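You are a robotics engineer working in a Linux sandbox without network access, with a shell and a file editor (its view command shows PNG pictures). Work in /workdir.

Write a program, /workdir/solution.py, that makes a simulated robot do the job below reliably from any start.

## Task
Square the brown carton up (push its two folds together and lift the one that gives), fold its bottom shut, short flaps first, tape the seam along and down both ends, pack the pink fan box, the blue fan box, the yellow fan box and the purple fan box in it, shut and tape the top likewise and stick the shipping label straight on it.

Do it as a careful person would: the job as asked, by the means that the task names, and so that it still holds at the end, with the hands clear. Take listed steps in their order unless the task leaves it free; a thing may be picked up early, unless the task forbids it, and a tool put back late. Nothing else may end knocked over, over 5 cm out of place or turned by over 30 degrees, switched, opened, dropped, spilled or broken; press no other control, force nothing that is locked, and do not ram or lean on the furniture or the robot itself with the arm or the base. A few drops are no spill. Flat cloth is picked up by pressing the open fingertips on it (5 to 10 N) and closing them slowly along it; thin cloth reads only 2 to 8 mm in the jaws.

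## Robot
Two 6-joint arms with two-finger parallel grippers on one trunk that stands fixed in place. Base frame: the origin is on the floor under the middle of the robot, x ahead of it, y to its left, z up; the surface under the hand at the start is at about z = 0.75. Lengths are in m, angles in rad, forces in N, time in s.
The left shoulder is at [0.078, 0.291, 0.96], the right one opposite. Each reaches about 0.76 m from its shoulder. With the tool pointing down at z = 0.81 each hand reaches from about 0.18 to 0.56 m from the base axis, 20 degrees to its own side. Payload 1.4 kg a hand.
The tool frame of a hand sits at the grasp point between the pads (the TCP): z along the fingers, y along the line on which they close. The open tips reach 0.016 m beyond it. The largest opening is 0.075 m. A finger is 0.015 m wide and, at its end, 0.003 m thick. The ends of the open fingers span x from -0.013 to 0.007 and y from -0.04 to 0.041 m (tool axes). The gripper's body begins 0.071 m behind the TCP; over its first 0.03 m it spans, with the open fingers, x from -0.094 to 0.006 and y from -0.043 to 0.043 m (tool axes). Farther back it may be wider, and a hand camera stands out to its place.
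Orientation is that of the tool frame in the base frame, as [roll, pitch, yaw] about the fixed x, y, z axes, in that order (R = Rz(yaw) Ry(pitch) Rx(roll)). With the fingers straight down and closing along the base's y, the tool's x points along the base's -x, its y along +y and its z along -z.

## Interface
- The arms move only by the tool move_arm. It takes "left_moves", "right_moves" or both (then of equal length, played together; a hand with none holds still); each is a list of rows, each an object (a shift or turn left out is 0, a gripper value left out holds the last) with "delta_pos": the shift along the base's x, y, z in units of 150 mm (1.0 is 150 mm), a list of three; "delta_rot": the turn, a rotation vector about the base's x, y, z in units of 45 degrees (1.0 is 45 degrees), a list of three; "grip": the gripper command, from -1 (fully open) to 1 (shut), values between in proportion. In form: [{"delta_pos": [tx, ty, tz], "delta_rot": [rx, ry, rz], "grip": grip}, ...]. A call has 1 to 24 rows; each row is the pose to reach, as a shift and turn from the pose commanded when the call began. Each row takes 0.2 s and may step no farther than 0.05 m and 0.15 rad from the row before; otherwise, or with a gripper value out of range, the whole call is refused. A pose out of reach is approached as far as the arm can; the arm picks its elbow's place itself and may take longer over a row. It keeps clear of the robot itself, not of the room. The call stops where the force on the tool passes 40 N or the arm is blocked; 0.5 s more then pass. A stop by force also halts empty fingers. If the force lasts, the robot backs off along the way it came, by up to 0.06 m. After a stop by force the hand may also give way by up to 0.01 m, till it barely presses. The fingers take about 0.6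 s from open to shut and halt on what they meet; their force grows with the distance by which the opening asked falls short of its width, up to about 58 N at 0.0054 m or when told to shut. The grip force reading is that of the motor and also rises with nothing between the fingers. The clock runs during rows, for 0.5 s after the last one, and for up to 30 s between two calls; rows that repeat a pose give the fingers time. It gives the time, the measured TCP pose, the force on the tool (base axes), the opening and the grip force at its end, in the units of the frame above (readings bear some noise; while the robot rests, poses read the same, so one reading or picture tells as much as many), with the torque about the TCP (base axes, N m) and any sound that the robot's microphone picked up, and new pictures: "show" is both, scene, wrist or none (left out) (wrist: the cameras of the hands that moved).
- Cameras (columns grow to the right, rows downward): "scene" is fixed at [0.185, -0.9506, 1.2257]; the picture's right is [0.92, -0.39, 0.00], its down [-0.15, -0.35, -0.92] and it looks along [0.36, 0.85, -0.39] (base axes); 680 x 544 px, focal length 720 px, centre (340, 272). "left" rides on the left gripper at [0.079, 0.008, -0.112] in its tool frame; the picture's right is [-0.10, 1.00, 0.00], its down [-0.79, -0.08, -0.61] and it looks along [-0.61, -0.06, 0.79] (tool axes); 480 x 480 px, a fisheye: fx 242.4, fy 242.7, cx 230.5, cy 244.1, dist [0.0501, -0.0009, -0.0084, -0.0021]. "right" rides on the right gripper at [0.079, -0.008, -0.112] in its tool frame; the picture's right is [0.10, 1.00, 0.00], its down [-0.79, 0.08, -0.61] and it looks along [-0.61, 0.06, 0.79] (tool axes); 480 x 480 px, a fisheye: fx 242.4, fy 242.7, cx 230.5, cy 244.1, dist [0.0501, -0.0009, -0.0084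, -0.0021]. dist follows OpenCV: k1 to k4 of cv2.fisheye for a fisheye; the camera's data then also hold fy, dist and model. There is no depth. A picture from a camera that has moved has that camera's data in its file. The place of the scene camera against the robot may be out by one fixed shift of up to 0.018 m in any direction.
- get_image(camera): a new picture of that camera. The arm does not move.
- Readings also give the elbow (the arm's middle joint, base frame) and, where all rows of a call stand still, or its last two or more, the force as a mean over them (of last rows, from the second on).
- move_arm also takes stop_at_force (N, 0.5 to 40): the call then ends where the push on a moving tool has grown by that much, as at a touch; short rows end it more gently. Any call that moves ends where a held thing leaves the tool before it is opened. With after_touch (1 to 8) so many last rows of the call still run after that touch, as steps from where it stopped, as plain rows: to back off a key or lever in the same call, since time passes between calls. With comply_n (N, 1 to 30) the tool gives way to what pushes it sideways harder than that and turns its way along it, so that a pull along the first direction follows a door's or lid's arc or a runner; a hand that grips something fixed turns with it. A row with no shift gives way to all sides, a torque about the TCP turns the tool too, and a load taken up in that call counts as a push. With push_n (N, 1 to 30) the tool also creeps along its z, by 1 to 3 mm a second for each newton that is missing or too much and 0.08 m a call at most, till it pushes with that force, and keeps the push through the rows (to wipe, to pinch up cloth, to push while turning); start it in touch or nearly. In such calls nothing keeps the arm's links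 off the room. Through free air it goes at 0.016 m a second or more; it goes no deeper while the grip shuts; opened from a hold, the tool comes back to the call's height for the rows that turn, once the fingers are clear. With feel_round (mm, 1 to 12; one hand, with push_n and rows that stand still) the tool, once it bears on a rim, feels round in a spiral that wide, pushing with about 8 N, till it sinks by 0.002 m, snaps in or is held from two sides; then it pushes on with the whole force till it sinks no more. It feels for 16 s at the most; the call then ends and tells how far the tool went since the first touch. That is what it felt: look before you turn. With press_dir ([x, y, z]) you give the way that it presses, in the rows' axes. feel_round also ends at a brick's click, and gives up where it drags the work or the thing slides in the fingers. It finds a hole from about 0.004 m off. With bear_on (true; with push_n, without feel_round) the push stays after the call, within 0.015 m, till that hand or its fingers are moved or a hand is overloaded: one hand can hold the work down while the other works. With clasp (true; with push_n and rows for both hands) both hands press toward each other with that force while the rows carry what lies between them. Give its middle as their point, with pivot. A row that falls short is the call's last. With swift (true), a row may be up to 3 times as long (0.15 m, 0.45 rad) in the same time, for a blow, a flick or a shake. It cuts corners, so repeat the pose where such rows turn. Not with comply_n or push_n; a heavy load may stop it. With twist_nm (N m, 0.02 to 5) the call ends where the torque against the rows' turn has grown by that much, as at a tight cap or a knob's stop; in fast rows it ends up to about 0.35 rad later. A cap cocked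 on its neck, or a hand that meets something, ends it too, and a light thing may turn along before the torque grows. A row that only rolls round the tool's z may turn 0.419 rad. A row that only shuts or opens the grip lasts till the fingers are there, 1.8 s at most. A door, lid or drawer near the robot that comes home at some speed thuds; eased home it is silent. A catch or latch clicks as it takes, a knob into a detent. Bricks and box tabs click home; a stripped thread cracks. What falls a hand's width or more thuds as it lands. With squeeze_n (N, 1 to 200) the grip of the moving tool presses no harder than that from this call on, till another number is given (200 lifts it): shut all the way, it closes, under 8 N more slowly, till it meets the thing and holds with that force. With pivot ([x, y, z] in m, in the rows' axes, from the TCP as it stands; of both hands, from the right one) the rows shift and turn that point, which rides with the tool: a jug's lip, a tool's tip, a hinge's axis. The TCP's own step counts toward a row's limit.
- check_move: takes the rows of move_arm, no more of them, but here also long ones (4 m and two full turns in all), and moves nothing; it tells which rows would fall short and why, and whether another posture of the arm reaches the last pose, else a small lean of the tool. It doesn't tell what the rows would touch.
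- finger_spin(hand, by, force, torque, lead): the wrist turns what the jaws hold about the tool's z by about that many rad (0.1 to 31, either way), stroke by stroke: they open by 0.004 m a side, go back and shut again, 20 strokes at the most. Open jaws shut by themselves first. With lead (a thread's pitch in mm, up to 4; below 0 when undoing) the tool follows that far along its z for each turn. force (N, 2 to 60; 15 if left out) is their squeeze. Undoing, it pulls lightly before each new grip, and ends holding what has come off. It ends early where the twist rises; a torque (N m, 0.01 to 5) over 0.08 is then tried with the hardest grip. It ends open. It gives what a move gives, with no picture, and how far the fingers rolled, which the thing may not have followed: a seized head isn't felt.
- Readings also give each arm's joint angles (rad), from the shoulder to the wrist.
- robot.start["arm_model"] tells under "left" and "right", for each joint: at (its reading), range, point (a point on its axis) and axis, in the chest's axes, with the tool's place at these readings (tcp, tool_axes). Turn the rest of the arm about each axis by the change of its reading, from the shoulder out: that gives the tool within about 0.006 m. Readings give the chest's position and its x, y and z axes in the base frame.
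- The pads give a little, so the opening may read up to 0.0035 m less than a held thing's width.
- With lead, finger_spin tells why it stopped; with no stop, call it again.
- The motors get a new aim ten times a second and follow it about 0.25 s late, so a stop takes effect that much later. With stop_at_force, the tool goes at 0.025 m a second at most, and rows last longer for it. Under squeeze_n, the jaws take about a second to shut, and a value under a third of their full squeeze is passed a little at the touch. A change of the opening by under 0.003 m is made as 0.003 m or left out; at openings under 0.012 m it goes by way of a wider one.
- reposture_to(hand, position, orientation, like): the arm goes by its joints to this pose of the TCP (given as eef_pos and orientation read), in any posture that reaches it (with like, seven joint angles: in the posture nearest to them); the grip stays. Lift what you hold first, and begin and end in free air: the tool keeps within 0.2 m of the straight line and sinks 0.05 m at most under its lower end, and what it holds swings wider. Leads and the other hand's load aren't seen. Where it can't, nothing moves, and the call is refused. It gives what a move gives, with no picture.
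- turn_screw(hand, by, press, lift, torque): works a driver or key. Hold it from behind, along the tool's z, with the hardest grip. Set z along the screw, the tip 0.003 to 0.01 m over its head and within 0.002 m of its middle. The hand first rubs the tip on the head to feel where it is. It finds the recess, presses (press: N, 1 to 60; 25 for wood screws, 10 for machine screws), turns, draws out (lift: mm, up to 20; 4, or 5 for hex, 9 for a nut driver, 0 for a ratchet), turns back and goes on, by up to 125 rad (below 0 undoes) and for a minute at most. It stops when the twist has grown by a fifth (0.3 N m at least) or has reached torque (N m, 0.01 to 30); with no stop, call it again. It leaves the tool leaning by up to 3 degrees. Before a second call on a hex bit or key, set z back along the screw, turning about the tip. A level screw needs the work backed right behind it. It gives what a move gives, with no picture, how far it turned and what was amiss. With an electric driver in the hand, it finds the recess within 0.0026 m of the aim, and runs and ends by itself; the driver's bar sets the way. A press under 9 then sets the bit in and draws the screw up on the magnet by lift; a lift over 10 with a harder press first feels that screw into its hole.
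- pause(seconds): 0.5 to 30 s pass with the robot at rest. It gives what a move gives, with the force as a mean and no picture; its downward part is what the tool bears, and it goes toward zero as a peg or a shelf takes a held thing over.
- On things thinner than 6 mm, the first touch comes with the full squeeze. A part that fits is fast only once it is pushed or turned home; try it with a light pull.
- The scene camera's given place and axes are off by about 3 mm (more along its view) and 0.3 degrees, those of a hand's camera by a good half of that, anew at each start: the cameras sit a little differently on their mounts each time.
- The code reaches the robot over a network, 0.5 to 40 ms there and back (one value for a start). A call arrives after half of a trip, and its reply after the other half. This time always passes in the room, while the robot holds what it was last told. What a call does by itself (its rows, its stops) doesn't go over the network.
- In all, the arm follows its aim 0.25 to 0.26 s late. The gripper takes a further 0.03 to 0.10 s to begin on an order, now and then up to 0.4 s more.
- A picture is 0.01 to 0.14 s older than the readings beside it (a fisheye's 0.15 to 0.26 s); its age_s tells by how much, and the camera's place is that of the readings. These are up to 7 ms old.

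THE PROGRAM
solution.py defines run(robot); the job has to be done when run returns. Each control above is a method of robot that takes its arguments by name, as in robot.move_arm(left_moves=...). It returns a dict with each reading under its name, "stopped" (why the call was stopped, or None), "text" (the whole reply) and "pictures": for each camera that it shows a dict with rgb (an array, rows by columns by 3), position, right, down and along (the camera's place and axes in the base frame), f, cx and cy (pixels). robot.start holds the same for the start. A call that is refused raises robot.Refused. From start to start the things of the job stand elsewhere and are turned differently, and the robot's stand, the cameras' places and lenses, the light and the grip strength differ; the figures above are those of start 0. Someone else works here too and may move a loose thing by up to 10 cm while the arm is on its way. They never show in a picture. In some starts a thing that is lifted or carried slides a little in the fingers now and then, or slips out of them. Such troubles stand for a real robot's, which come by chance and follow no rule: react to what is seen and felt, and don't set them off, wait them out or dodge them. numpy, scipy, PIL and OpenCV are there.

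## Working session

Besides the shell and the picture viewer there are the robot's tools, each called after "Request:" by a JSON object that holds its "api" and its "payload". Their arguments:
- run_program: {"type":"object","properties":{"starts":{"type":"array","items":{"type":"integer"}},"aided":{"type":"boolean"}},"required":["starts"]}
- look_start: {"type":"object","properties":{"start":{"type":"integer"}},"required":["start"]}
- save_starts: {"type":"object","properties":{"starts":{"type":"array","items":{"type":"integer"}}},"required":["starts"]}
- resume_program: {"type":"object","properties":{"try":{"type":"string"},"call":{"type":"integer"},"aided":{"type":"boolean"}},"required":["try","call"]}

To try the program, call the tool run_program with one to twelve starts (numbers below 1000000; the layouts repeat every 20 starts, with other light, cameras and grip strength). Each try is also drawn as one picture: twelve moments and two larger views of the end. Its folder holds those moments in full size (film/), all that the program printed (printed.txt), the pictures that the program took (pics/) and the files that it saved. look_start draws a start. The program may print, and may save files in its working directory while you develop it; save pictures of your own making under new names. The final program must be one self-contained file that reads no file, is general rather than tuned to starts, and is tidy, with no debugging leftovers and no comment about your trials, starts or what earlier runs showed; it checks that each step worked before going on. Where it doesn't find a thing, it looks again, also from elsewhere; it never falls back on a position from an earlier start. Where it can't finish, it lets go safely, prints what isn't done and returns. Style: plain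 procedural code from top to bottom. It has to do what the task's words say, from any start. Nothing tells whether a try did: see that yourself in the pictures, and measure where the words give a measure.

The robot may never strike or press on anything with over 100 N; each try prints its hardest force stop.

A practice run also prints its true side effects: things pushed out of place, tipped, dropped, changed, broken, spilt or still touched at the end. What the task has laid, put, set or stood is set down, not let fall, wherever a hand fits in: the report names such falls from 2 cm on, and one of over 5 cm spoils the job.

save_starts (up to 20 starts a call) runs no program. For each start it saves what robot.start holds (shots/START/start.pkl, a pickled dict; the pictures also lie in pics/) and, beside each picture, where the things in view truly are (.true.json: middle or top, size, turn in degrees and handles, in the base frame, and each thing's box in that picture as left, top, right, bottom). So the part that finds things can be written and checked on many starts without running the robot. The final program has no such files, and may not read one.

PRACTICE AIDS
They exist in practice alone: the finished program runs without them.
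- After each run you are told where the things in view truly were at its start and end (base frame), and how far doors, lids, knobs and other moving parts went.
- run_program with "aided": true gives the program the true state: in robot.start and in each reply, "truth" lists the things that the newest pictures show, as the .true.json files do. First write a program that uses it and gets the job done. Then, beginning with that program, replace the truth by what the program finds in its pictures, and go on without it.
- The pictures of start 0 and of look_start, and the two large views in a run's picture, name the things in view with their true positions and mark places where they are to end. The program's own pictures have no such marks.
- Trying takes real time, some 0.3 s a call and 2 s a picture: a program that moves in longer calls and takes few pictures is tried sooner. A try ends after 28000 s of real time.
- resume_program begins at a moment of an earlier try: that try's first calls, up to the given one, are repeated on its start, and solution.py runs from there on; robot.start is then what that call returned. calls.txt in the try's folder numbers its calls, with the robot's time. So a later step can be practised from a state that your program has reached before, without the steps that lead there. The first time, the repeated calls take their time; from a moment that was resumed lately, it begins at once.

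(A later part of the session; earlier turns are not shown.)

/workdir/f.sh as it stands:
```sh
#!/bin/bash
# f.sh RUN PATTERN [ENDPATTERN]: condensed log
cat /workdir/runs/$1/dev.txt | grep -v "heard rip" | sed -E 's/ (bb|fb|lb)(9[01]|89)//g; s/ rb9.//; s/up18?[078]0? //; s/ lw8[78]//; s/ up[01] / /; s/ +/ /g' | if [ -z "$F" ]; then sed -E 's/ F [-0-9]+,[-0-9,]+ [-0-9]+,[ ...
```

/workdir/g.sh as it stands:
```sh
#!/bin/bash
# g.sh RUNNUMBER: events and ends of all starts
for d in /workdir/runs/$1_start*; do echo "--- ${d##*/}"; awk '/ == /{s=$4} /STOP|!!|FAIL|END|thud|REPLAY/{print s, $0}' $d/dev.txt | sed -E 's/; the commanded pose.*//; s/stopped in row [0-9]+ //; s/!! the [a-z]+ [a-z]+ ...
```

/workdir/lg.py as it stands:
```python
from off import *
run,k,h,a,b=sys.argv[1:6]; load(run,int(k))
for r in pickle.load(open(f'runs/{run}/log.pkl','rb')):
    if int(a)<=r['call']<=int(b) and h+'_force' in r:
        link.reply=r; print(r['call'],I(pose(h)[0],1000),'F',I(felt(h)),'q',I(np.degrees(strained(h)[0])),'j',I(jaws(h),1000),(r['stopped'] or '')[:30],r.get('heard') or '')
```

Request:
{"api": "run_program", "payload": {"starts": [20,21,22,24,26,29,31,32], "aided": true}}

```text
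start 20: the program ran to its end; ended at 1462 s after 707 calls; force stops 0; side effects: none; picture: runs/065_start20/film.png
truly, at the start (base frame, m): pink fan box middle [0.319, 0.108, 0.77], turned -3.0 degrees; brown carton inside top [0.275, -0.072, 0.838], turned -89.0 degrees; blue fan box middle [0.286, 0.208, 0.77], turned -5.0 degrees; yellow fan box middle [0.575, 0.018, 0.77], turned 71.0 degrees; purple fan box middle [0.529, 0.16, 0.77], turned 161.0 degrees; shipping label middle [0.677, -0.366, 0.825], turned -119.0 degrees; brown carton back wall middle [0.321, -0.242, 0.762], turned to 178.0 degrees (shut 90.0, open 0.0); brown carton back bottom flap middle [0.227, -0.243, 0.762], turned to 0.0 degrees (shut 90.0, open 0.0); brown carton right wall middle [0.322, -0.277, 0.755], turned to 2.0 degrees (shut 90.0, open 0.0); brown carton front bottom flap middle [0.226, -0.073, 0.752], turned to 0.0 degrees (shut 90.0, open 0.0); brown carton right bottom flap middle [0.232, -0.278, 0.755], turned to -0.0 degrees (shut 90.0, open 0.0); brown carton left wall middle [0.319, -0.037, 0.759], turned to 2.0 degrees (shut 90.0, open 0.0); brown carton back top flap middle [0.415, -0.241, 0.762], turned to 0.0 degrees (shut 90.0, open 0.0); brown carton left bottom flap middle [0.229, -0.038, 0.759], turned to 0.0 degrees (shut 90.0, open 0.0); brown carton front top flap middle [0.413, -0.071, 0.752], turned to 0.0 degrees (shut 90.0, open 0.0); brown carton right top flap middle [0.412, -0.276, 0.755], turned to -0.0 degrees (shut 90.0, open 0.0)
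truly, at the end (base frame, m): brown carton middle [0.339, -0.218, 0.802], turned 132.0 degrees; shipping label middle [0.431, -0.126, 0.855], turned -139.0 degrees; brown carton left top flap middle [0.453, -0.217, 0.849], turned to 89.8 degrees (shut 90.0, open 0.0); brown carton front top flap middle [0.371, -0.189, 0.853], turned to 90.1 degrees (shut 90.0, open 0.0); brown carton back top flap middle [0.432, -0.126, 0.853], turned to 90.1 degrees (shut 90.0, open 0.0); brown carton right top flap middle [0.35, -0.098, 0.849], turned to 90.0 degrees (shut 90.0, open 0.0); brown carton left wall middle [0.482, -0.248, 0.802], turned to 87.7 degrees (shut 90.0, open 0.0); brown carton back wall middle [0.464, -0.097, 0.802], turned to 92.3 degrees (shut 90.0, open 0.0); brown carton front bottom flap middle [0.371, -0.189, 0.752], turned to 90.0 degrees (shut 90.0, open 0.0); brown carton right wall middle [0.32, -0.066, 0.802], turned to 87.7 degrees (shut 90.0, open 0.0); red tape gun middle [0.401, -0.459, 0.779], turned 8.0 degrees; carton leaflet middle [0.734, -0.039, 0.883], turned -89.0 degrees; label feeder middle [0.7, -0.379, 0.787], turned -119.0 degrees
truly, parts that move: brown carton back wall turns from 90 (shut) to 0 (open) degrees: 178 at the start, 45 to 178 on the way, 92.3 at the end; brown carton back bottom flap turns from 90 (shut) to 0 (open) degrees: 0 at the start, -2.1 to 90.5 on the way, 90 at the end; brown carton right wall turns from 90 (shut) to 0 (open) degrees: 2 at the start, 2 to 135 on the way, 87.7 at the end; brown carton front bottom flap turns from 90 (shut) to 0 (open) degrees: 0 at the start, -2.3 to 90.3 on the way, 90 at the end; brown carton right bottom flap turns from 90 (shut) to 0 (open) degrees: -0 at the start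, -0 to 165.7 on the way, 89.7 at the end; brown carton left wall turns from 90 (shut) to 0 (open) degrees: 2 at the start, 2 to 135 on the way, 87.7 at the end; brown carton back top flap turns from 90 (shut) to 0 (open) degrees: 0 at the start, -0.5 to 90.3 on the way, 90.1 at the end; brown carton left bottom flap turns from 90 (shut) to 0 (open) degrees: 0 at the start, 0 to 148.7 on the way, 89.7 at the end

start 21: the program ran to its end; ended at 959 s after 464 calls; force stops 0; side effects: blue fan box was let fall 5 cm into its place; picture: runs/065_start21/film.png
truly, at the start (base frame, m): brown carton middle [0.325, -0.045, 0.752], turned -90.0 degrees; pink fan box middle [0.378, 0.146, 0.77], turned 169.0 degrees; brown carton inside top [0.28, -0.045, 0.838], turned -90.0 degrees; blue fan box middle [0.258, 0.155, 0.77], turned -100.0 degrees; yellow fan box middle [0.549, 0.119, 0.77], turned 55.0 degrees; purple fan box middle [0.445, 0.235, 0.77], turned 3.0 degrees; shipping label middle [0.58, -0.33, 0.825], turned -90.0 degrees; brown carton front bottom flap middle [0.231, -0.045, 0.752], turned to 0.0 degrees (shut 90.0, open 0.0); brown carton left bottom flap middle [0.235, -0.01, 0.759], turned to 0.0 degrees (shut 90.0, open 0.0); brown carton left wall middle [0.325, -0.01, 0.759], turned to 2.0 degrees (shut 90.0, open 0.0); brown carton back bottom flap middle [0.231, -0.215, 0.762], turned to 0.0 degrees (shut 90.0, open 0.0); brown carton back wall middle [0.325, -0.215, 0.762], turned to 178.0 degrees (shut 90.0, open 0.0); brown carton right bottom flap middle [0.235, -0.25, 0.755], turned to -0.0 degrees (shut 90.0, open 0.0); brown carton right wall middle [0.325, -0.25, 0.755], turned to 2.0 degrees (shut 90.0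, open 0.0); brown carton front top flap middle [0.419, -0.045, 0.752], turned to 0.0 degrees (shut 90.0, open 0.0); brown carton left top flap middle [0.415, -0.01, 0.759], turned to 0.0 degrees (shut 90.0, open 0.0)
truly, at the end (base frame, m): brown carton middle [0.339, -0.215, 0.802], turned 129.0 degrees; blue fan box middle [0.266, 0.116, 0.77], turned -94.0 degrees; yellow fan box middle [0.549, 0.119, 0.77], turned 55.0 degrees; purple fan box middle [0.445, 0.235, 0.77], turned 3.0 degrees; shipping label middle [0.58, -0.33, 0.825], turned -90.0 degrees; brown carton right top flap middle [0.327, -0.064, 0.892], turned to 1.2 degrees (shut 90.0, open 0.0); brown carton right wall middle [0.327, -0.064, 0.802], turned to 87.7 degrees (shut 90.0, open 0.0); brown carton back top flap middle [0.469, -0.1, 0.896], turned to 0.1 degrees (shut 90.0, open 0.0); brown carton back wall middle [0.469, -0.1, 0.802], turned to 92.3 degrees (shut 90.0, open 0.0); brown carton back bottom flap middle [0.436, -0.128, 0.752], turned to 90.0 degrees (shut 90.0, open 0.0); brown carton front bottom flap middle [0.372, -0.188, 0.752], turned to 90.1 degrees (shut 90.0, open 0.0); brown carton front top flap middle [0.311, -0.238, 0.878], turned to -55.5 degrees (shut 90.0, open 0.0); brown carton left top flap middle [0.481, -0.252, 0.892], turned to 0.0 degrees (shut 90.0, open 0.0); brown carton left wall middle [0.481, -0.252, 0.802], turned to 87.7 degrees (shut 90.0, open 0.0); carton leaflet middle [0.714, 0.01, 0.883], turned -90.0 degrees
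truly, parts that move: brown carton front bottom flap turns from 90 (shut) to 0 (open) degrees: 0 at the start, -2.6 to 90.3 on the way, 90.1 at the end; brown carton left bottom flap turns from 90 (shut) to 0 (open) degrees: 0 at the start, 0 to 147.4 on the way, 89.8 at the end; brown carton left wall turns from 90 (shut) to 0 (open) degrees: 2 at the start, 2 to 135 on the way, 87.7 at the end; brown carton back bottom flap turns from 90 (shut) to 0 (open) degrees: 0 at the start, -2.6 to 90.5 on the way, 90 at the end; brown carton back wall turns from 90 (shut) to 0 (open) degrees: 178 at the start, 45 to 178 on the way, 92.3 at the end; brown carton right bottom flap turns from 90 (shut) to 0 (open) degrees: -0 at the start, -0 to 161.7 on the way, 94.3 at the end; brown carton right wall turns from 90 (shut) to 0 (open) degrees: 2 at the start, 2 to 135 on the way, 87.7 at the end; brown carton front top flap turns from 90 (shut) to 0 (open) degrees: 0 at the start, -108.6 to 1 on the way, -55.5 at the end

start 22: the program ran to its end; ended at 389 s after 195 calls; force stops 0; side effects: ec carton left bottom is still touched; ec carton front bottom is still touched; picture: runs/065_start22/film.png
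truly, at the start (base frame, m): brown carton middle [0.31, -0.072, 0.752], turned -82.0 degrees; pink fan box middle [0.347, 0.12, 0.77], turned 3.0 degrees; brown carton inside top [0.266, -0.078, 0.838], turned -82.0 degrees; blue fan box middle [0.339, 0.217, 0.77], turned 24.0 degrees; yellow fan box middle [0.508, 0.211, 0.77], turned -56.0 degrees; purple fan box middle [0.611, 0.207, 0.77], turned -84.0 degrees; shipping label middle [0.587, -0.285, 0.825], turned -85.0 degrees; brown carton left wall middle [0.305, -0.037, 0.759], turned to 2.0 degrees (shut 90.0, open 0.0); brown carton left top flap middle [0.394, -0.025, 0.759], turned to 0.0 degrees (shut 90.0, open 0.0); brown carton front top flap middle [0.403, -0.059, 0.752], turned to 0.0 degrees (shut 90.0, open 0.0); brown carton left bottom flap middle [0.216, -0.05, 0.759], turned to 0.0 degrees (shut 90.0, open 0.0); brown carton front bottom flap middle [0.217, -0.085, 0.752], turned to 0.0 degrees (shut 90.0, open 0.0); brown carton back wall middle [0.334, -0.24, 0.762], turned to 178.0 degrees (shut 90.0, open 0.0); brown carton back top flap middle [0.427, -0.227, 0.762], turned to 0.0 degrees (shut 90.0, open 0.0); brown carton back bottom flap middle [0.241, -0.253, 0.762], turned to 0.0 degrees (shut 90.0, open 0.0); brown carton right wall middle [0.339, -0.275, 0.755], turned to 2.0 degrees (shut 90.0, open 0.0)
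truly, at the end (base frame, m): brown carton middle [0.398, -0.213, 0.883], turned -31.0 degrees; pink fan box middle [0.411, 0.15, 0.77], turned 29.0 degrees; brown carton inside top [0.442, -0.138, 0.928], turned -31.0 degrees; blue fan box middle [0.339, 0.217, 0.77], turned 24.0 degrees; yellow fan box middle [0.508, 0.211, 0.77], turned -56.0 degrees; shipping label middle [0.587, -0.285, 0.825], turned -85.0 degrees; brown carton left bottom flap middle [0.361, -0.094, 0.97], turned to 22.4 degrees (shut 90.0, open 0.0); brown carton front bottom flap middle [0.397, -0.214, 0.977], turned to -1.4 degrees (shut 90.0, open 0.0); brown carton left wall middle [0.349, -0.084, 0.884], turned to 80.8 degrees (shut 90.0, open 0.0); brown carton left top flap middle [0.349, -0.084, 0.794], turned to 0.2 degrees (shut 90.0, open 0.0); brown carton front top flap middle [0.392, -0.223, 0.791], turned to -16.0 degrees (shut 90.0, open 0.0); brown carton back bottom flap middle [0.509, -0.079, 0.977], turned to -0.1 degrees (shut 90.0, open 0.0); brown carton right bottom flap middle [0.558, -0.209, 0.973], turned to -0.0 degrees (shut 90.0, open 0.0); brown carton back wall middle [0.509, -0.079, 0.884], turned to 99.2 degrees (shut 90.0, open 0.0); brown carton right wall middle [0.558, -0.209, 0.884], turned to 80.8 degrees (shut 90.0, open 0.0); brown carton back top flap middle [0.503, -0.089, 0.791], turned to 15.8 degrees (shut 90.0, open 0.0)
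truly, parts that move: brown carton left wall turns from 90 (shut) to 0 (open) degrees: 2 at the start, 2 to 135 on the way, 80.8 at the end; brown carton left top flap turns from 90 (shut) to 0 (open) degrees: 0 at the start, 0 to 0.3 on the way, 0.2 at the end; brown carton front top flap turns from 90 (shut) to 0 (open) degrees: 0 at the start, -16 to 0.7 on the way, -16 at the end; brown carton left bottom flap turns from 90 (shut) to 0 (open) degrees: 0 at the start, -0.5 to 22.4 on the way, 22.4 at the end; brown carton front bottom flap turns from 90 (shut) to 0 (open) degrees: 0 at the start, -1.4 to 1.5 on the way, -1.4 at the end; brown carton back wall turns from 90 (shut) to 0 (open) degrees: 178 at the start, 45 to 178 on the way, 99.2 at the end; brown carton back top flap turns from 90 (shut) to 0 (open) degrees: 0 at the start, 0 to 15.8 on the way, 15.8 at the end; brown carton back bottom flap turns from 90 (shut) to 0 (open) degrees: 0 at the start, -0.1 to 0 on the way, -0.1 at the end

start 24: the program ran to its end; ended at 1432 s after 725 calls; force stops 0; side effects: none; picture: runs/065_start24/film.png
truly, at the start (base frame, m): brown carton middle [0.428, 0.014, 0.752], turned -91.0 degrees; pink fan box middle [0.398, 0.213, 0.77], turned 1.0 degrees; brown carton inside top [0.384, 0.014, 0.838], turned -91.0 degrees; blue fan box middle [0.551, 0.2, 0.77], turned 2.0 degrees; yellow fan box middle [0.678, 0.098, 0.77], turned -98.0 degrees; purple fan box middle [0.611, 0.278, 0.77], turned 176.0 degrees; shipping label middle [0.774, -0.289, 0.825], turned -116.0 degrees; brown carton back bottom flap middle [0.332, -0.155, 0.762], turned to 0.0 degrees (shut 90.0, open 0.0); brown carton left bottom flap middle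 [0.339, 0.05, 0.759], turned to 0.0 degrees (shut 90.0, open 0.0); brown carton front bottom flap middle [0.334, 0.015, 0.752], turned to 0.0 degrees (shut 90.0, open 0.0); brown carton right bottom flap middle [0.335, -0.19, 0.755], turned to -0.0 degrees (shut 90.0, open 0.0); brown carton left wall middle [0.429, 0.049, 0.759], turned to 2.0 degrees (shut 90.0, open 0.0); brown carton back wall middle [0.426, -0.156, 0.762], turned to 178.0 degrees (shut 90.0, open 0.0); brown carton right wall middle [0.425, -0.192, 0.755], turned to 2.0 degrees (shut 90.0, open 0.0); brown carton left top flap middle [0.519, 0.047, 0.759], turned to 0.0 degrees (shut 90.0, open 0.0); brown carton front top flap middle [0.522, 0.012, 0.752], turned to 0.0 degrees (shut 90.0, open 0.0)
truly, at the end (base frame, m): brown carton middle [0.364, -0.215, 0.802], turned 131.0 degrees; shipping label middle [0.455, -0.132, 0.855], turned -140.0 degrees; brown carton right top flap middle [0.377, -0.096, 0.849], turned to 90.2 degrees (shut 90.0, open 0.0); brown carton right wall middle [0.347, -0.064, 0.802], turned to 87.7 degrees (shut 90.0, open 0.0); brown carton left top flap middle [0.478, -0.216, 0.849], turned to 89.8 degrees (shut 90.0, open 0.0); brown carton front top flap middle [0.397, -0.187, 0.853], turned to 90.0 degrees (shut 90.0, open 0.0); brown carton back top flap middle [0.458, -0.124, 0.853], turned to 90.1 degrees (shut 90.0, open 0.0); brown carton back wall middle [0.49, -0.096, 0.802], turned to 92.3 degrees (shut 90.0, open 0.0); brown carton left wall middle [0.508, -0.247, 0.802], turned to 87.7 degrees (shut 90.0, open 0.0); red tape gun middle [0.502, -0.367, 0.779], turned 17.0 degrees; label feeder middle [0.798, -0.3, 0.787], turned -117.0 degrees
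truly, parts that move: brown carton back bottom flap turns from 90 (shut) to 0 (open) degrees: 0 at the start, 0 to 90.6 on the way, 90 at the end; brown carton left bottom flap turns from 90 (shut) to 0 (open) degrees: 0 at the start, 0 to 146.4 on the way, 89.7 at the end; brown carton front bottom flap turns from 90 (shut) to 0 (open) degrees: 0 at the start, 0 to 90.4 on the way, 90 at the end; brown carton right bottom flap turns from 90 (shut) to 0 (open) degrees: -0 at the start, -0 to 168.6 on the way, 89.7 at the end; brown carton left wall turns from 90 (shut) to 0 (open) degrees: 2 at the start, 2 to 135 on the way, 87.7 at the end; brown carton back wall turns from 90 (shut) to 0 (open) degrees: 178 at the start, 45 to 178 on the way, 92.3 at the end; brown carton right wall turns from 90 (shut) to 0 (open) degrees: 2 at the start, 2 to 135 on the way, 87.7 at the end; brown carton left top flap turns from 90 (shut) to 0 (open) degrees: 0 at the start, 0 to 97.4 on the way, 89.8 at the end

start 26: the program ran to its end; ended at 1412 s after 702 calls; force stops 0; side effects: none; picture: runs/065_start26/film.png
truly, at the start (base frame, m): brown carton middle [0.337, -0.079, 0.752], turned -85.0 degrees; pink fan box middle [0.331, 0.144, 0.77], turned -5.0 degrees; brown carton inside top [0.292, -0.082, 0.838], turned -85.0 degrees; blue fan box middle [0.328, 0.228, 0.77], turned -10.0 degrees; yellow fan box middle [0.494, 0.122, 0.77], turned -5.0 degrees; purple fan box middle [0.477, 0.219, 0.77], turned -3.0 degrees; shipping label middle [0.64, -0.327, 0.825], turned -85.0 degrees; brown carton left wall middle [0.334, -0.044, 0.759], turned to 2.0 degrees (shut 90.0, open 0.0); brown carton front bottom flap middle [0.243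, -0.087, 0.752], turned to 0.0 degrees (shut 90.0, open 0.0); brown carton left bottom flap middle [0.244, -0.051, 0.759], turned to 0.0 degrees (shut 90.0, open 0.0); brown carton back wall middle [0.351, -0.248, 0.762], turned to 178.0 degrees (shut 90.0, open 0.0); brown carton back bottom flap middle [0.257, -0.256, 0.762], turned to 0.0 degrees (shut 90.0, open 0.0); brown carton front top flap middle [0.43, -0.071, 0.752], turned to 0.0 degrees (shut 90.0, open 0.0); brown carton left top flap middle [0.423, -0.036, 0.759], turned to 0.0 degrees (shut 90.0, open 0.0); brown carton back top flap middle [0.444, -0.24, 0.762], turned to 0.0 degrees (shut 90.0, open 0.0); red tape gun middle [0.398, -0.455, 0.779], turned 17.0 degrees
truly, at the end (base frame, m): brown carton middle [0.358, -0.224, 0.802], turned 131.0 degrees; shipping label middle [0.45, -0.135, 0.855], turned -139.0 degrees; brown carton left top flap middle [0.472, -0.225, 0.849], turned to 89.8 degrees (shut 90.0, open 0.0); brown carton front top flap middle [0.39, -0.195, 0.853], turned to 90.1 degrees (shut 90.0, open 0.0); brown carton back top flap middle [0.452, -0.133, 0.853], turned to 90.0 degrees (shut 90.0, open 0.0); brown carton left wall middle [0.501, -0.256, 0.802], turned to 87.7 degrees (shut 90.0, open 0.0); brown carton right top flap middle [0.371, -0.104, 0.849], turned to 90.4 degrees (shut 90.0, open 0.0); brown carton back wall middle [0.485, -0.105, 0.802], turned to 92.3 degrees (shut 90.0, open 0.0); brown carton front bottom flap middle [0.39, -0.195, 0.752], turned to 90.0 degrees (shut 90.0, open 0.0); brown carton back bottom flap middle [0.452, -0.133, 0.752], turned to 90.0 degrees (shut 90.0, open 0.0); brown carton right wall middle [0.341, -0.072, 0.802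], turned to 87.7 degrees (shut 90.0, open 0.0); carton leaflet middle [0.693, 0.074, 0.883], turned -95.0 degrees; label feeder middle [0.666, -0.325, 0.787], turned -85.0 degrees; red tape gun middle [0.392, -0.481, 0.779], turned 30.0 degrees
truly, parts that move: brown carton left wall turns from 90 (shut) to 0 (open) degrees: 2 at the start, 2 to 135 on the way, 87.7 at the end; brown carton front bottom flap turns from 90 (shut) to 0 (open) degrees: 0 at the start, 0 to 90.4 on the way, 90 at the end; brown carton left bottom flap turns from 90 (shut) to 0 (open) degrees: 0 at the start, 0 to 147.9 on the way, 89.7 at the end; brown carton back wall turns from 90 (shut) to 0 (open) degrees: 178 at the start, 45 to 178 on the way, 92.3 at the end; brown carton back bottom flap turns from 90 (shut) to 0 (open) degrees: 0 at the start, 0 to 90.6 on the way, 90 at the end; brown carton front top flap turns from 90 (shut) to 0 (open) degrees: 0 at the start, -109.6 to 90.3 on the way, 90.1 at the end; brown carton left top flap turns from 90 (shut) to 0 (open) degrees: 0 at the start, 0 to 97.4 on the way, 89.8 at the end; brown carton back top flap turns from 90 (shut) to 0 (open) degrees: 0 at the start, -0.5 to 90.3 on the way, 90 at the end

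start 29: the program ran to its end; ended at 1416 s after 702 calls; force stops 0; side effects: none; picture: runs/065_start29/film.png
truly, at the start (base frame, m): brown carton middle [0.34, -0.085, 0.752], turned -68.0 degrees; pink fan box middle [0.429, 0.137, 0.77], turned 171.0 degrees; brown carton inside top [0.299, -0.102, 0.838], turned -68.0 degrees; blue fan box middle [0.276, 0.166, 0.77], turned -23.0 degrees; yellow fan box middle [0.56, 0.081, 0.77], turned -71.0 degrees; purple fan box middle [0.553, 0.249, 0.77], turned -45.0 degrees; shipping label middle [0.68, -0.322, 0.825], turned -119.0 degrees; brown carton left wall middle [0.327, -0.052, 0.759], turned to 2.0 degrees (shut 90.0, open 0.0); brown carton left bottom flap middle [0.244, -0.086, 0.759], turned to 0.0 degrees (shut 90.0, open 0.0); brown carton front bottom flap middle [0.253, -0.12, 0.752], turned to 0.0 degrees (shut 90.0, open 0.0); brown carton left top flap middle [0.411, -0.019, 0.759], turned to 0.0 degrees (shut 90.0, open 0.0); brown carton front top flap middle [0.427, -0.05, 0.752], turned to 0.0 degrees (shut 90.0, open 0.0); brown carton back wall middle [0.404, -0.243, 0.762], turned to 178.0 degrees (shut 90.0, open 0.0); brown carton back bottom flap middle [0.316, -0.278, 0.762], turned to 0.0 degrees (shut 90.0, open 0.0); brown carton back top flap middle [0.491, -0.208, 0.762], turned to 0.0 degrees (shut 90.0, open 0.0); red tape gun middle [0.391, -0.464, 0.779], turned -1.0 degrees
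truly, at the end (base frame, m): brown carton middle [0.341, -0.219, 0.802], turned 129.0 degrees; shipping label middle [0.437, -0.136, 0.855], turned -140.0 degrees; brown carton right top flap middle [0.359, -0.099, 0.849], turned to 90.2 degrees (shut 90.0, open 0.0); brown carton right wall middle [0.33, -0.067, 0.802], turned to 87.7 degrees (shut 90.0, open 0.0); brown carton left top flap middle [0.455, -0.224, 0.849], turned to 89.9 degrees (shut 90.0, open 0.0); brown carton front top flap middle [0.375, -0.191, 0.853], turned to 90.1 degrees (shut 90.0, open 0.0); brown carton back top flap middle [0.439, -0.132, 0.853], turned to 90.1 degrees (shut 90.0, open 0.0); brown carton back wall middle [0.472, -0.104, 0.802], turned to 92.3 degrees (shut 90.0, open 0.0); brown carton left wall middle [0.484, -0.256, 0.802], turned to 87.7 degrees (shut 90.0, open 0.0); brown carton back bottom flap middle [0.439, -0.132, 0.752], turned to 90.0 degrees (shut 90.0, open 0.0); brown carton front bottom flap middle [0.375, -0.191, 0.752], turned to 90.0 degrees (shut 90.0, open 0.0); red tape gun middle [0.388, -0.463, 0.779], turned 0.0 degrees; label feeder middle [0.703, -0.334, 0.787], turned -119.0 degrees; carton leaflet middle [0.76, 0.019, 0.883], turned -92.0 degrees
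truly, parts that move: brown carton left wall turns from 90 (shut) to 0 (open) degrees: 2 at the start, 2 to 135 on the way, 87.7 at the end; brown carton left bottom flap turns from 90 (shut) to 0 (open) degrees: 0 at the start, 0 to 148.9 on the way, 89.7 at the end; brown carton front bottom flap turns from 90 (shut) to 0 (open) degrees: 0 at the start, -1.5 to 90.4 on the way, 90 at the end; brown carton left top flap turns from 90 (shut) to 0 (open) degrees: 0 at the start, 0 to 97.5 on the way, 89.9 at the end; brown carton front top flap turns from 90 (shut) to 0 (open) degrees: 0 at the start, -109.9 to 90.3 on the way, 90.1 at the end; brown carton back wall turns from 90 (shut) to 0 (open) degrees: 178 at the start, 45 to 178 on the way, 92.3 at the end; brown carton back bottom flap turns from 90 (shut) to 0 (open) degrees: 0 at the start, -1.5 to 90.6 on the way, 90 at the end; brown carton back top flap turns from 90 (shut) to 0 (open) degrees: 0 at the start, -0.6 to 90.3 on the way, 90.1 at the end

start 31: the program ran to its end; ended at 1203 s after 624 calls; force stops 0; side effects: ec carton back top is still touched; ec gun is still touched; ec carton front top is still touched; picture: runs/065_start31/film.png
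truly, at the start (base frame, m): brown carton middle [0.409, 0.025, 0.752], turned -57.0 degrees; pink fan box middle [0.342, 0.241, 0.77], turned 30.0 degrees; brown carton inside top [0.371, 0.001, 0.838], turned -57.0 degrees; blue fan box middle [0.366, 0.363, 0.77], turned -3.0 degrees; yellow fan box middle [0.633, 0.202, 0.77], turned -143.0 degrees; purple fan box middle [0.509, 0.319, 0.77], turned 3.0 degrees; shipping label middle [0.743, -0.209, 0.825], turned -74.0 degrees; brown carton left bottom flap middle [0.314, 0.006, 0.759], turned to 0.0 degrees (shut 90.0, open 0.0); brown carton front bottom flap middle [0.33, -0.026, 0.752], turned to 0.0 degrees (shut 90.0, open 0.0); brown carton left wall middle [0.39, 0.055, 0.759], turned to 2.0 degrees (shut 90.0, open 0.0); brown carton back bottom flap middle [0.422, -0.169, 0.762], turned to 0.0 degrees (shut 90.0, open 0.0); brown carton back wall middle [0.501, -0.118, 0.762], turned to 178.0 degrees (shut 90.0, open 0.0); brown carton left top flap middle [0.466, 0.103, 0.759], turned to 0.0 degrees (shut 90.0, open 0.0); brown carton front top flap middle [0.488, 0.076, 0.752], turned to 0.0 degrees (shut 90.0, open 0.0); brown carton back top flap middle [0.58, -0.067, 0.762], turned to 0.0 degrees (shut 90.0, open 0.0); brown carton right top flap middle [0.595, -0.099, 0.755], turned to -0.0 degrees (shut 90.0, open 0.0)
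truly, at the end (base frame, m): brown carton middle [0.346, -0.234, 0.802], turned 134.0 degrees; pink fan box middle [0.466, -0.237, 0.779], turned 45.0 degrees; brown carton inside top [0.409, -0.174, 0.759], turned 134.0 degrees; blue fan box middle [0.431, -0.199, 0.778], turned 46.0 degrees; yellow fan box middle [0.395, -0.161, 0.777], turned 46.0 degrees; purple fan box middle [0.428, -0.21, 0.818], turned 44.0 degrees; shipping label middle [0.743, -0.209, 0.825], turned -74.0 degrees; brown carton right top flap middle [0.352, -0.115, 0.85], turned to 90.1 degrees (shut 90.0, open 0.0); brown carton back top flap middle [0.435, -0.14, 0.855], turned to 90.3 degrees (shut 90.0, open 0.0); red tape gun middle [0.485, -0.254, 1.021], turned -47.0 degrees; brown carton front top flap middle [0.376, -0.205, 0.856], turned to 87.5 degrees (shut 90.0, open 0.0); brown carton right wall middle [0.322, -0.084, 0.804], turned to 87.8 degrees (shut 90.0, open 0.0); brown carton back wall middle [0.466, -0.11, 0.805], turned to 92.2 degrees (shut 90.0, open 0.0); brown carton back bottom flap middle [0.436, -0.139, 0.753], turned to 89.0 degrees (shut 90.0, open 0.0); brown carton left top flap middle [0.459, -0.23, 0.85], turned to 90.0 degrees (shut 90.0, open 0.0); brown carton front bottom flap middle [0.377, -0.204, 0.752], turned to 89.0 degrees (shut 90.0, open 0.0)
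truly, parts that move: brown carton left bottom flap turns from 90 (shut) to 0 (open) degrees: 0 at the start, 0 to 148.1 on the way, 89.7 at the end; brown carton front bottom flap turns from 90 (shut) to 0 (open) degrees: 0 at the start, -1.7 to 90.4 on the way, 89 at the end; brown carton left wall turns from 90 (shut) to 0 (open) degrees: 2 at the start, 2 to 134.3 on the way, 87.8 at the end; brown carton back bottom flap turns from 90 (shut) to 0 (open) degrees: 0 at the start, -1.7 to 90.5 on the way, 89 at the end; brown carton back wall turns from 90 (shut) to 0 (open) degrees: 178 at the start, 45.7 to 178 on the way, 92.2 at the end; brown carton left top flap turns from 90 (shut) to 0 (open) degrees: 0 at the start, 0 to 97.5 on the way, 90 at the end; brown carton front top flap turns from 90 (shut) to 0 (open) degrees: 0 at the start, -110.6 to 90.3 on the way, 87.5 at the end; brown carton back top flap turns from 90 (shut) to 0 (open) degrees: 0 at the start, -2.5 to 90.3 on the way, 90.3 at the end

start 32: the program ran to its end; ended at 1403 s after 682 calls; force stops 0; side effects: none; picture: runs/065_start32/film.png
truly, at the start (base frame, m): brown carton middle [0.317, -0.084, 0.752], turned -86.0 degrees; pink fan box middle [0.533, 0.001, 0.77], turned -136.0 degrees; brown carton inside top [0.273, -0.087, 0.838], turned -86.0 degrees; blue fan box middle [0.269, 0.178, 0.77], turned -11.0 degrees; yellow fan box middle [0.519, -0.176, 0.77], turned 111.0 degrees; purple fan box middle [0.45, 0.177, 0.77], turned 40.0 degrees; shipping label middle [0.598, -0.394, 0.825], turned -85.0 degrees; brown carton back wall middle [0.328, -0.254, 0.762], turned to 178.0 degrees (shut 90.0, open 0.0); brown carton back top flap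 middle [0.421, -0.248, 0.762], turned to 0.0 degrees (shut 90.0, open 0.0); brown carton right wall middle [0.33, -0.289, 0.755], turned to 2.0 degrees (shut 90.0, open 0.0); brown carton right top flap middle [0.42, -0.283, 0.755], turned to -0.0 degrees (shut 90.0, open 0.0); brown carton back bottom flap middle [0.234, -0.26, 0.762], turned to 0.0 degrees (shut 90.0, open 0.0); brown carton right bottom flap middle [0.24, -0.294, 0.755], turned to -0.0 degrees (shut 90.0, open 0.0); brown carton front top flap middle [0.411, -0.079, 0.752], turned to 0.0 degrees (shut 90.0, open 0.0); brown carton left wall middle [0.315, -0.049, 0.759], turned to 2.0 degrees (shut 90.0, open 0.0); brown carton left top flap middle [0.405, -0.044, 0.759], turned to 0.0 degrees (shut 90.0, open 0.0)
truly, at the end (base frame, m): brown carton middle [0.342, -0.22, 0.802], turned 130.0 degrees; shipping label middle [0.375, -0.187, 0.855], turned -140.0 degrees; brown carton back top flap middle [0.436, -0.131, 0.853], turned to 90.1 degrees (shut 90.0, open 0.0); brown carton back wall middle [0.469, -0.103, 0.802], turned to 92.3 degrees (shut 90.0, open 0.0); brown carton right top flap middle [0.356, -0.101, 0.849], turned to 90.0 degrees (shut 90.0, open 0.0); brown carton front top flap middle [0.374, -0.192, 0.853], turned to 90.2 degrees (shut 90.0, open 0.0); brown carton left top flap middle [0.455, -0.222, 0.849], turned to 89.9 degrees (shut 90.0, open 0.0); brown carton right wall middle [0.326, -0.069, 0.802], turned to 87.7 degrees (shut 90.0, open 0.0); carton leaflet middle [0.712, -0.041, 0.883], turned -91.0 degrees; brown carton left wall middle [0.485, -0.254, 0.802], turned to 87.7 degrees (shut 90.0, open 0.0); brown carton front bottom flap middle [0.374, -0.192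, 0.752], turned to 90.0 degrees (shut 90.0, open 0.0); label feeder middle [0.623, -0.392, 0.787], turned -85.0 degrees; red tape gun middle [0.351, -0.528, 0.779], turned 25.0 degrees
truly, parts that move: brown carton back wall turns from 90 (shut) to 0 (open) degrees: 178 at the start, 45 to 178 on the way, 92.3 at the end; brown carton back top flap turns from 90 (shut) to 0 (open) degrees: 0 at the start, -0.5 to 90.3 on the way, 90.1 at the end; brown carton right wall turns from 90 (shut) to 0 (open) degrees: 2 at the start, 2 to 135 on the way, 87.7 at the end; brown carton right top flap turns from 90 (shut) to 0 (open) degrees: -0 at the start, -0 to 152.5 on the way, 90 at the end; brown carton back bottom flap turns from 90 (shut) to 0 (open) degrees: 0 at the start, 0 to 90.5 on the way, 90 at the end; brown carton right bottom flap turns from 90 (shut) to 0 (open) degrees: -0 at the start, -0 to 165.5 on the way, 89.7 at the end; brown carton front top flap turns from 90 (shut) to 0 (open) degrees: 0 at the start, -106.5 to 90.3 on the way, 90.2 at the end; brown carton left wall turns from 90 (shut) to 0 (open) degrees: 2 at the start, 2 to 135 on the way, 87.7 at the end
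```

```bash
cd /workdir; ./g.sh 065 6
```

```text
--- 065_start20
stick_label #707 END t=1462
--- 065_start21
pack_boxes #456 STOP (right hand): the held thing left the tool
pack_boxes #464 FAIL Stuck failed to move the right arm pack_boxes:1903 pack:1879 fetch:1041 travel:441 attempts:38
--- 065_start22
short_bottom #171 STOP (left hand): the held thing left the tool
short_bottom #195 FAIL Stuck a flap does not give short_bottom:1559 fold_short_flaps:1514 fold:1497
--- 065_start24
stick_label #725 END t=1432
--- 065_start26
stick_label #702 END t=1412
--- 065_start29
stick_label #702 END t=1416
--- 065_start31
take_gun #216 STOP (right hand): the arm was blocked
tape_seam #624 FAIL Stuck the left hand cannot reach [ 0.484 -0.167  0.862] tape_seam:1700 ranked:478 <genexpr>:478 holding_options:1689 commanded_shape:306 aim:293
--- 065_start32
stick_label #682 END t=1403
```

```bash
cd /workdir; ./f.sh 065_start21 "again blue" | tail -12 | cut -c1-100; python3 lg.py 065_start21 12 right 452 464 | cut -c1-90; echo; F=1 ./f.sh 065_start22 "== 5" | cut -c1-130 | grep -v "^#1[56][0-9] [0-3] "; echo; ./f.sh 065_start31 "== 7" "== 8"|cut -c1-100; python3 lg.py 065_start31 7 right 213 218 | cut -c1-90
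```

```text
#428 again blue 1 0.75 -4,25,2
#430 again blue 2 0.37 -5,24,3
#434 again blue 1 0.61 3,-2,-1
#437 pick blue 1,-1,0 0,-1,-0 29
#443 down blue 270,125,90 2,-1,3 -1,-1,-1
#450 again blue 1 0.76 -1,3,-180
#454 pick blue -0,1,-1 -0,-1,0 37
#456 STOP stopped in row 6 (right hand): the held thing left the tool; the commanded pose is now the
#458 again blue 1 0.98 -1,5,175
#464 FAIL Stuck failed to move the right arm pack_boxes:1903 pack:1879 fetch:1041 travel:441 attempt
452 268,110,777 F -1,-4,1 q 65,55,65,53,4,-25 j 72  
453 269,115,775 F -1,-1,1 q 65,56,64,54,4,-25 j 72  
454 269,115,775 F -0,-1,0 q 65,55,64,53,4,-25 j 72  
455 268,114,775 F -1,-2,-1 q 65,56,64,54,3,-25 j 49  
456 268,110,841 F -1,-4,-0 q 65,52,55,67,3,-25 j 14 stopped in row 6 (right hand): 
457 259,87,840 F 1,2,0 q 65,52,56,72,3,-25 j 0  
458 258,85,840 F 0,-0,0 q 65,53,56,72,3,-25 j 0  
459 258,85,840 F -0,0,-0 q 65,53,56,72,3,-25 j 0  
460 256,74,840 F 2,4,-0 q 64,49,62,70,3,-21 j 72  
461 272,106,836 F 1,3,0 q 64,48,63,61,3,-21 j 72  
462 284,131,843 F 2,4,-1 q 64,48,63,55,3,-21 j 72  
463 295,158,844 F -2,-1,0 q 64,47,64,47,3,-21 j 72  
464 284,132,852 F 1,3,0 q 64,47,61,57,3,-21 j 72  

#170 == 5 short_bottom t=355
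#170 fold left (0.042, (28, 16), (8, 8), -115) 25
#171 STOP stopped in row 9 (left hand): the held thing left the tool; the commanded pose is now the measured one
#174 fold right (-0.042, (10, 5), (25, 0), 115) 8
#180 0 100,100 d-1,0,-0 d-1,-1,1 C 392,-134,886 y55/0 lw89 F -2,2,-1 3,-1,1
#181 0 80,80 d8,-25,7 d-11,31,-4 C 418,-156,886 y58/0 F 2,-2,2 1,-0,0
#182 0 80,80 d3,-16,8 d-10,22,-4 C 422,-160,886 y59/0 lb4 F -2,0,2 -2,0,-1
#183 0 80,80 d6,-8,-1 d-8,15,-2 C 435,-167,886 y59/0 lb6 lw82 F 0,1,1 -2,0,-0
#187 3 165,137 d9,-1,8 d-16,7,8 C 438,-163,886 y59/0 lb10 lw82 F -4,6,6 -2,-5,7
#191 3 200,200 d20,-1,8 d-14,4,19 C 448,-154,886 y59/0 ft-10 lb18 lw81 F -2,5,8 -3,-5,16
#195 3 200,200 d26,3,10 d-9,5,29 C 454,-146,884 y59/0 ft-16 lb22 lw81 F 0,5,12 -6,-2,19
#195 FAIL Stuck a flap does not give short_bottom:1559 fold_short_flaps:1514 fold:1497

#205 == 7 take_gun t=407
#210 again gun 1 0.78 -3,-6,-1
#213 pick gun 0,-0,1 0,-0,-1 15
#216 STOP stopped in row 24 (right hand): the arm was blocked; the commanded pose is now the measure
#222 == 8 tape_seam t=436
213 530,-408,760 F 0,-0,-1 q -23,48,86,35,12,107 j 50  
214 529,-407,756 F 0,-1,-0 q -23,48,87,34,11,107 j 22  
215 527,-403,821 F 0,1,-6 q -23,41,83,46,12,107 j 22  
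216 634,-456,1028 F 1,0,-4 q -23,23,90,-7,17,35 j 22 stopped in row 24 (right hand) 
217 634,-452,1024 F -2,1,-5 q -23,23,91,-7,18,35 j 22  
218 518,-296,1071 F 2,-1,-3 q -15,-4,114,-4,46,-21 j 22  
```

```bash
cd /workdir && ls && wc -l parts/* && cat mk.py && cat dev.py 2>/dev/null | head -120
```

```text
cal
d.sh
dry.py
e.sh
ed.py
exp
f.sh
g.sh
last.py
lay.py
lg.py
mk.py
mk.sh
mock.py
mont.py
off.py
ov.py
parts
pics
runs
sc.py
scan.sh
shots
solution.py
src
start0
t1.py
t10.py
t11.py
t12.py
t13.py
t14.py
t2.py
t3.py
t4.py
t5.py
t6.py
t7.py
t8.py
t9.py
t_kin.py
x1.py
    56 parts/dev.py
    97 parts/p0_head.py
   400 parts/p1_arm.py
   145 parts/p2_cam.py
   189 parts/p3_see.py
   284 parts/p4_things.py
   163 parts/p5_carton.py
   150 parts/p6_clasp.py
   168 parts/p7_flaps.py
   142 parts/p8_tape.py
   212 parts/p9_pack.py
    96 parts/pa_label.py
     1 parts/pz_run.py
  2103 total
#!/usr/bin/env python3
"""mk.py final | mk.py LAST [RUN FIRST] [extra.py]: builds solution.py; prints the resume call"""
import sys,glob,pickle
a=sys.argv[1:]; extra=[x for x in a if x.endswith('.py')]; a=[x for x in a if not x.endswith('.py')]
s=''.join(open(f).read() for f in sorted(glob.glob('/workdir/parts/p*.py')))
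if a[0]=='final': s=''.join(l for l in s.splitlines(True) if not l.rstrip().endswith('# dev'))
else:
    run=glob.glob(f'/workdir/runs/{a[1]}*' if '_' not in a[1] else f'/workdir/runs/{a[1]}')[0].split('/')[-1] if len(a)>1 else None
    s+=open('/workdir/parts/dev.py').read()+''.join(open(f).read() for f in extra)+f"RESUME={run!r}; FIRST={a[2] if run else 0}; LAST={a[0]}\n"
    if run: print('resume',run,'call',pickle.load(open(f'/workdir/runs/{run}/c_{a[2]}.pkl','rb'))[2]['calls'])
compile(s,'solution.py','exec'); open('/workdir/solution.py','w').write(s)
```

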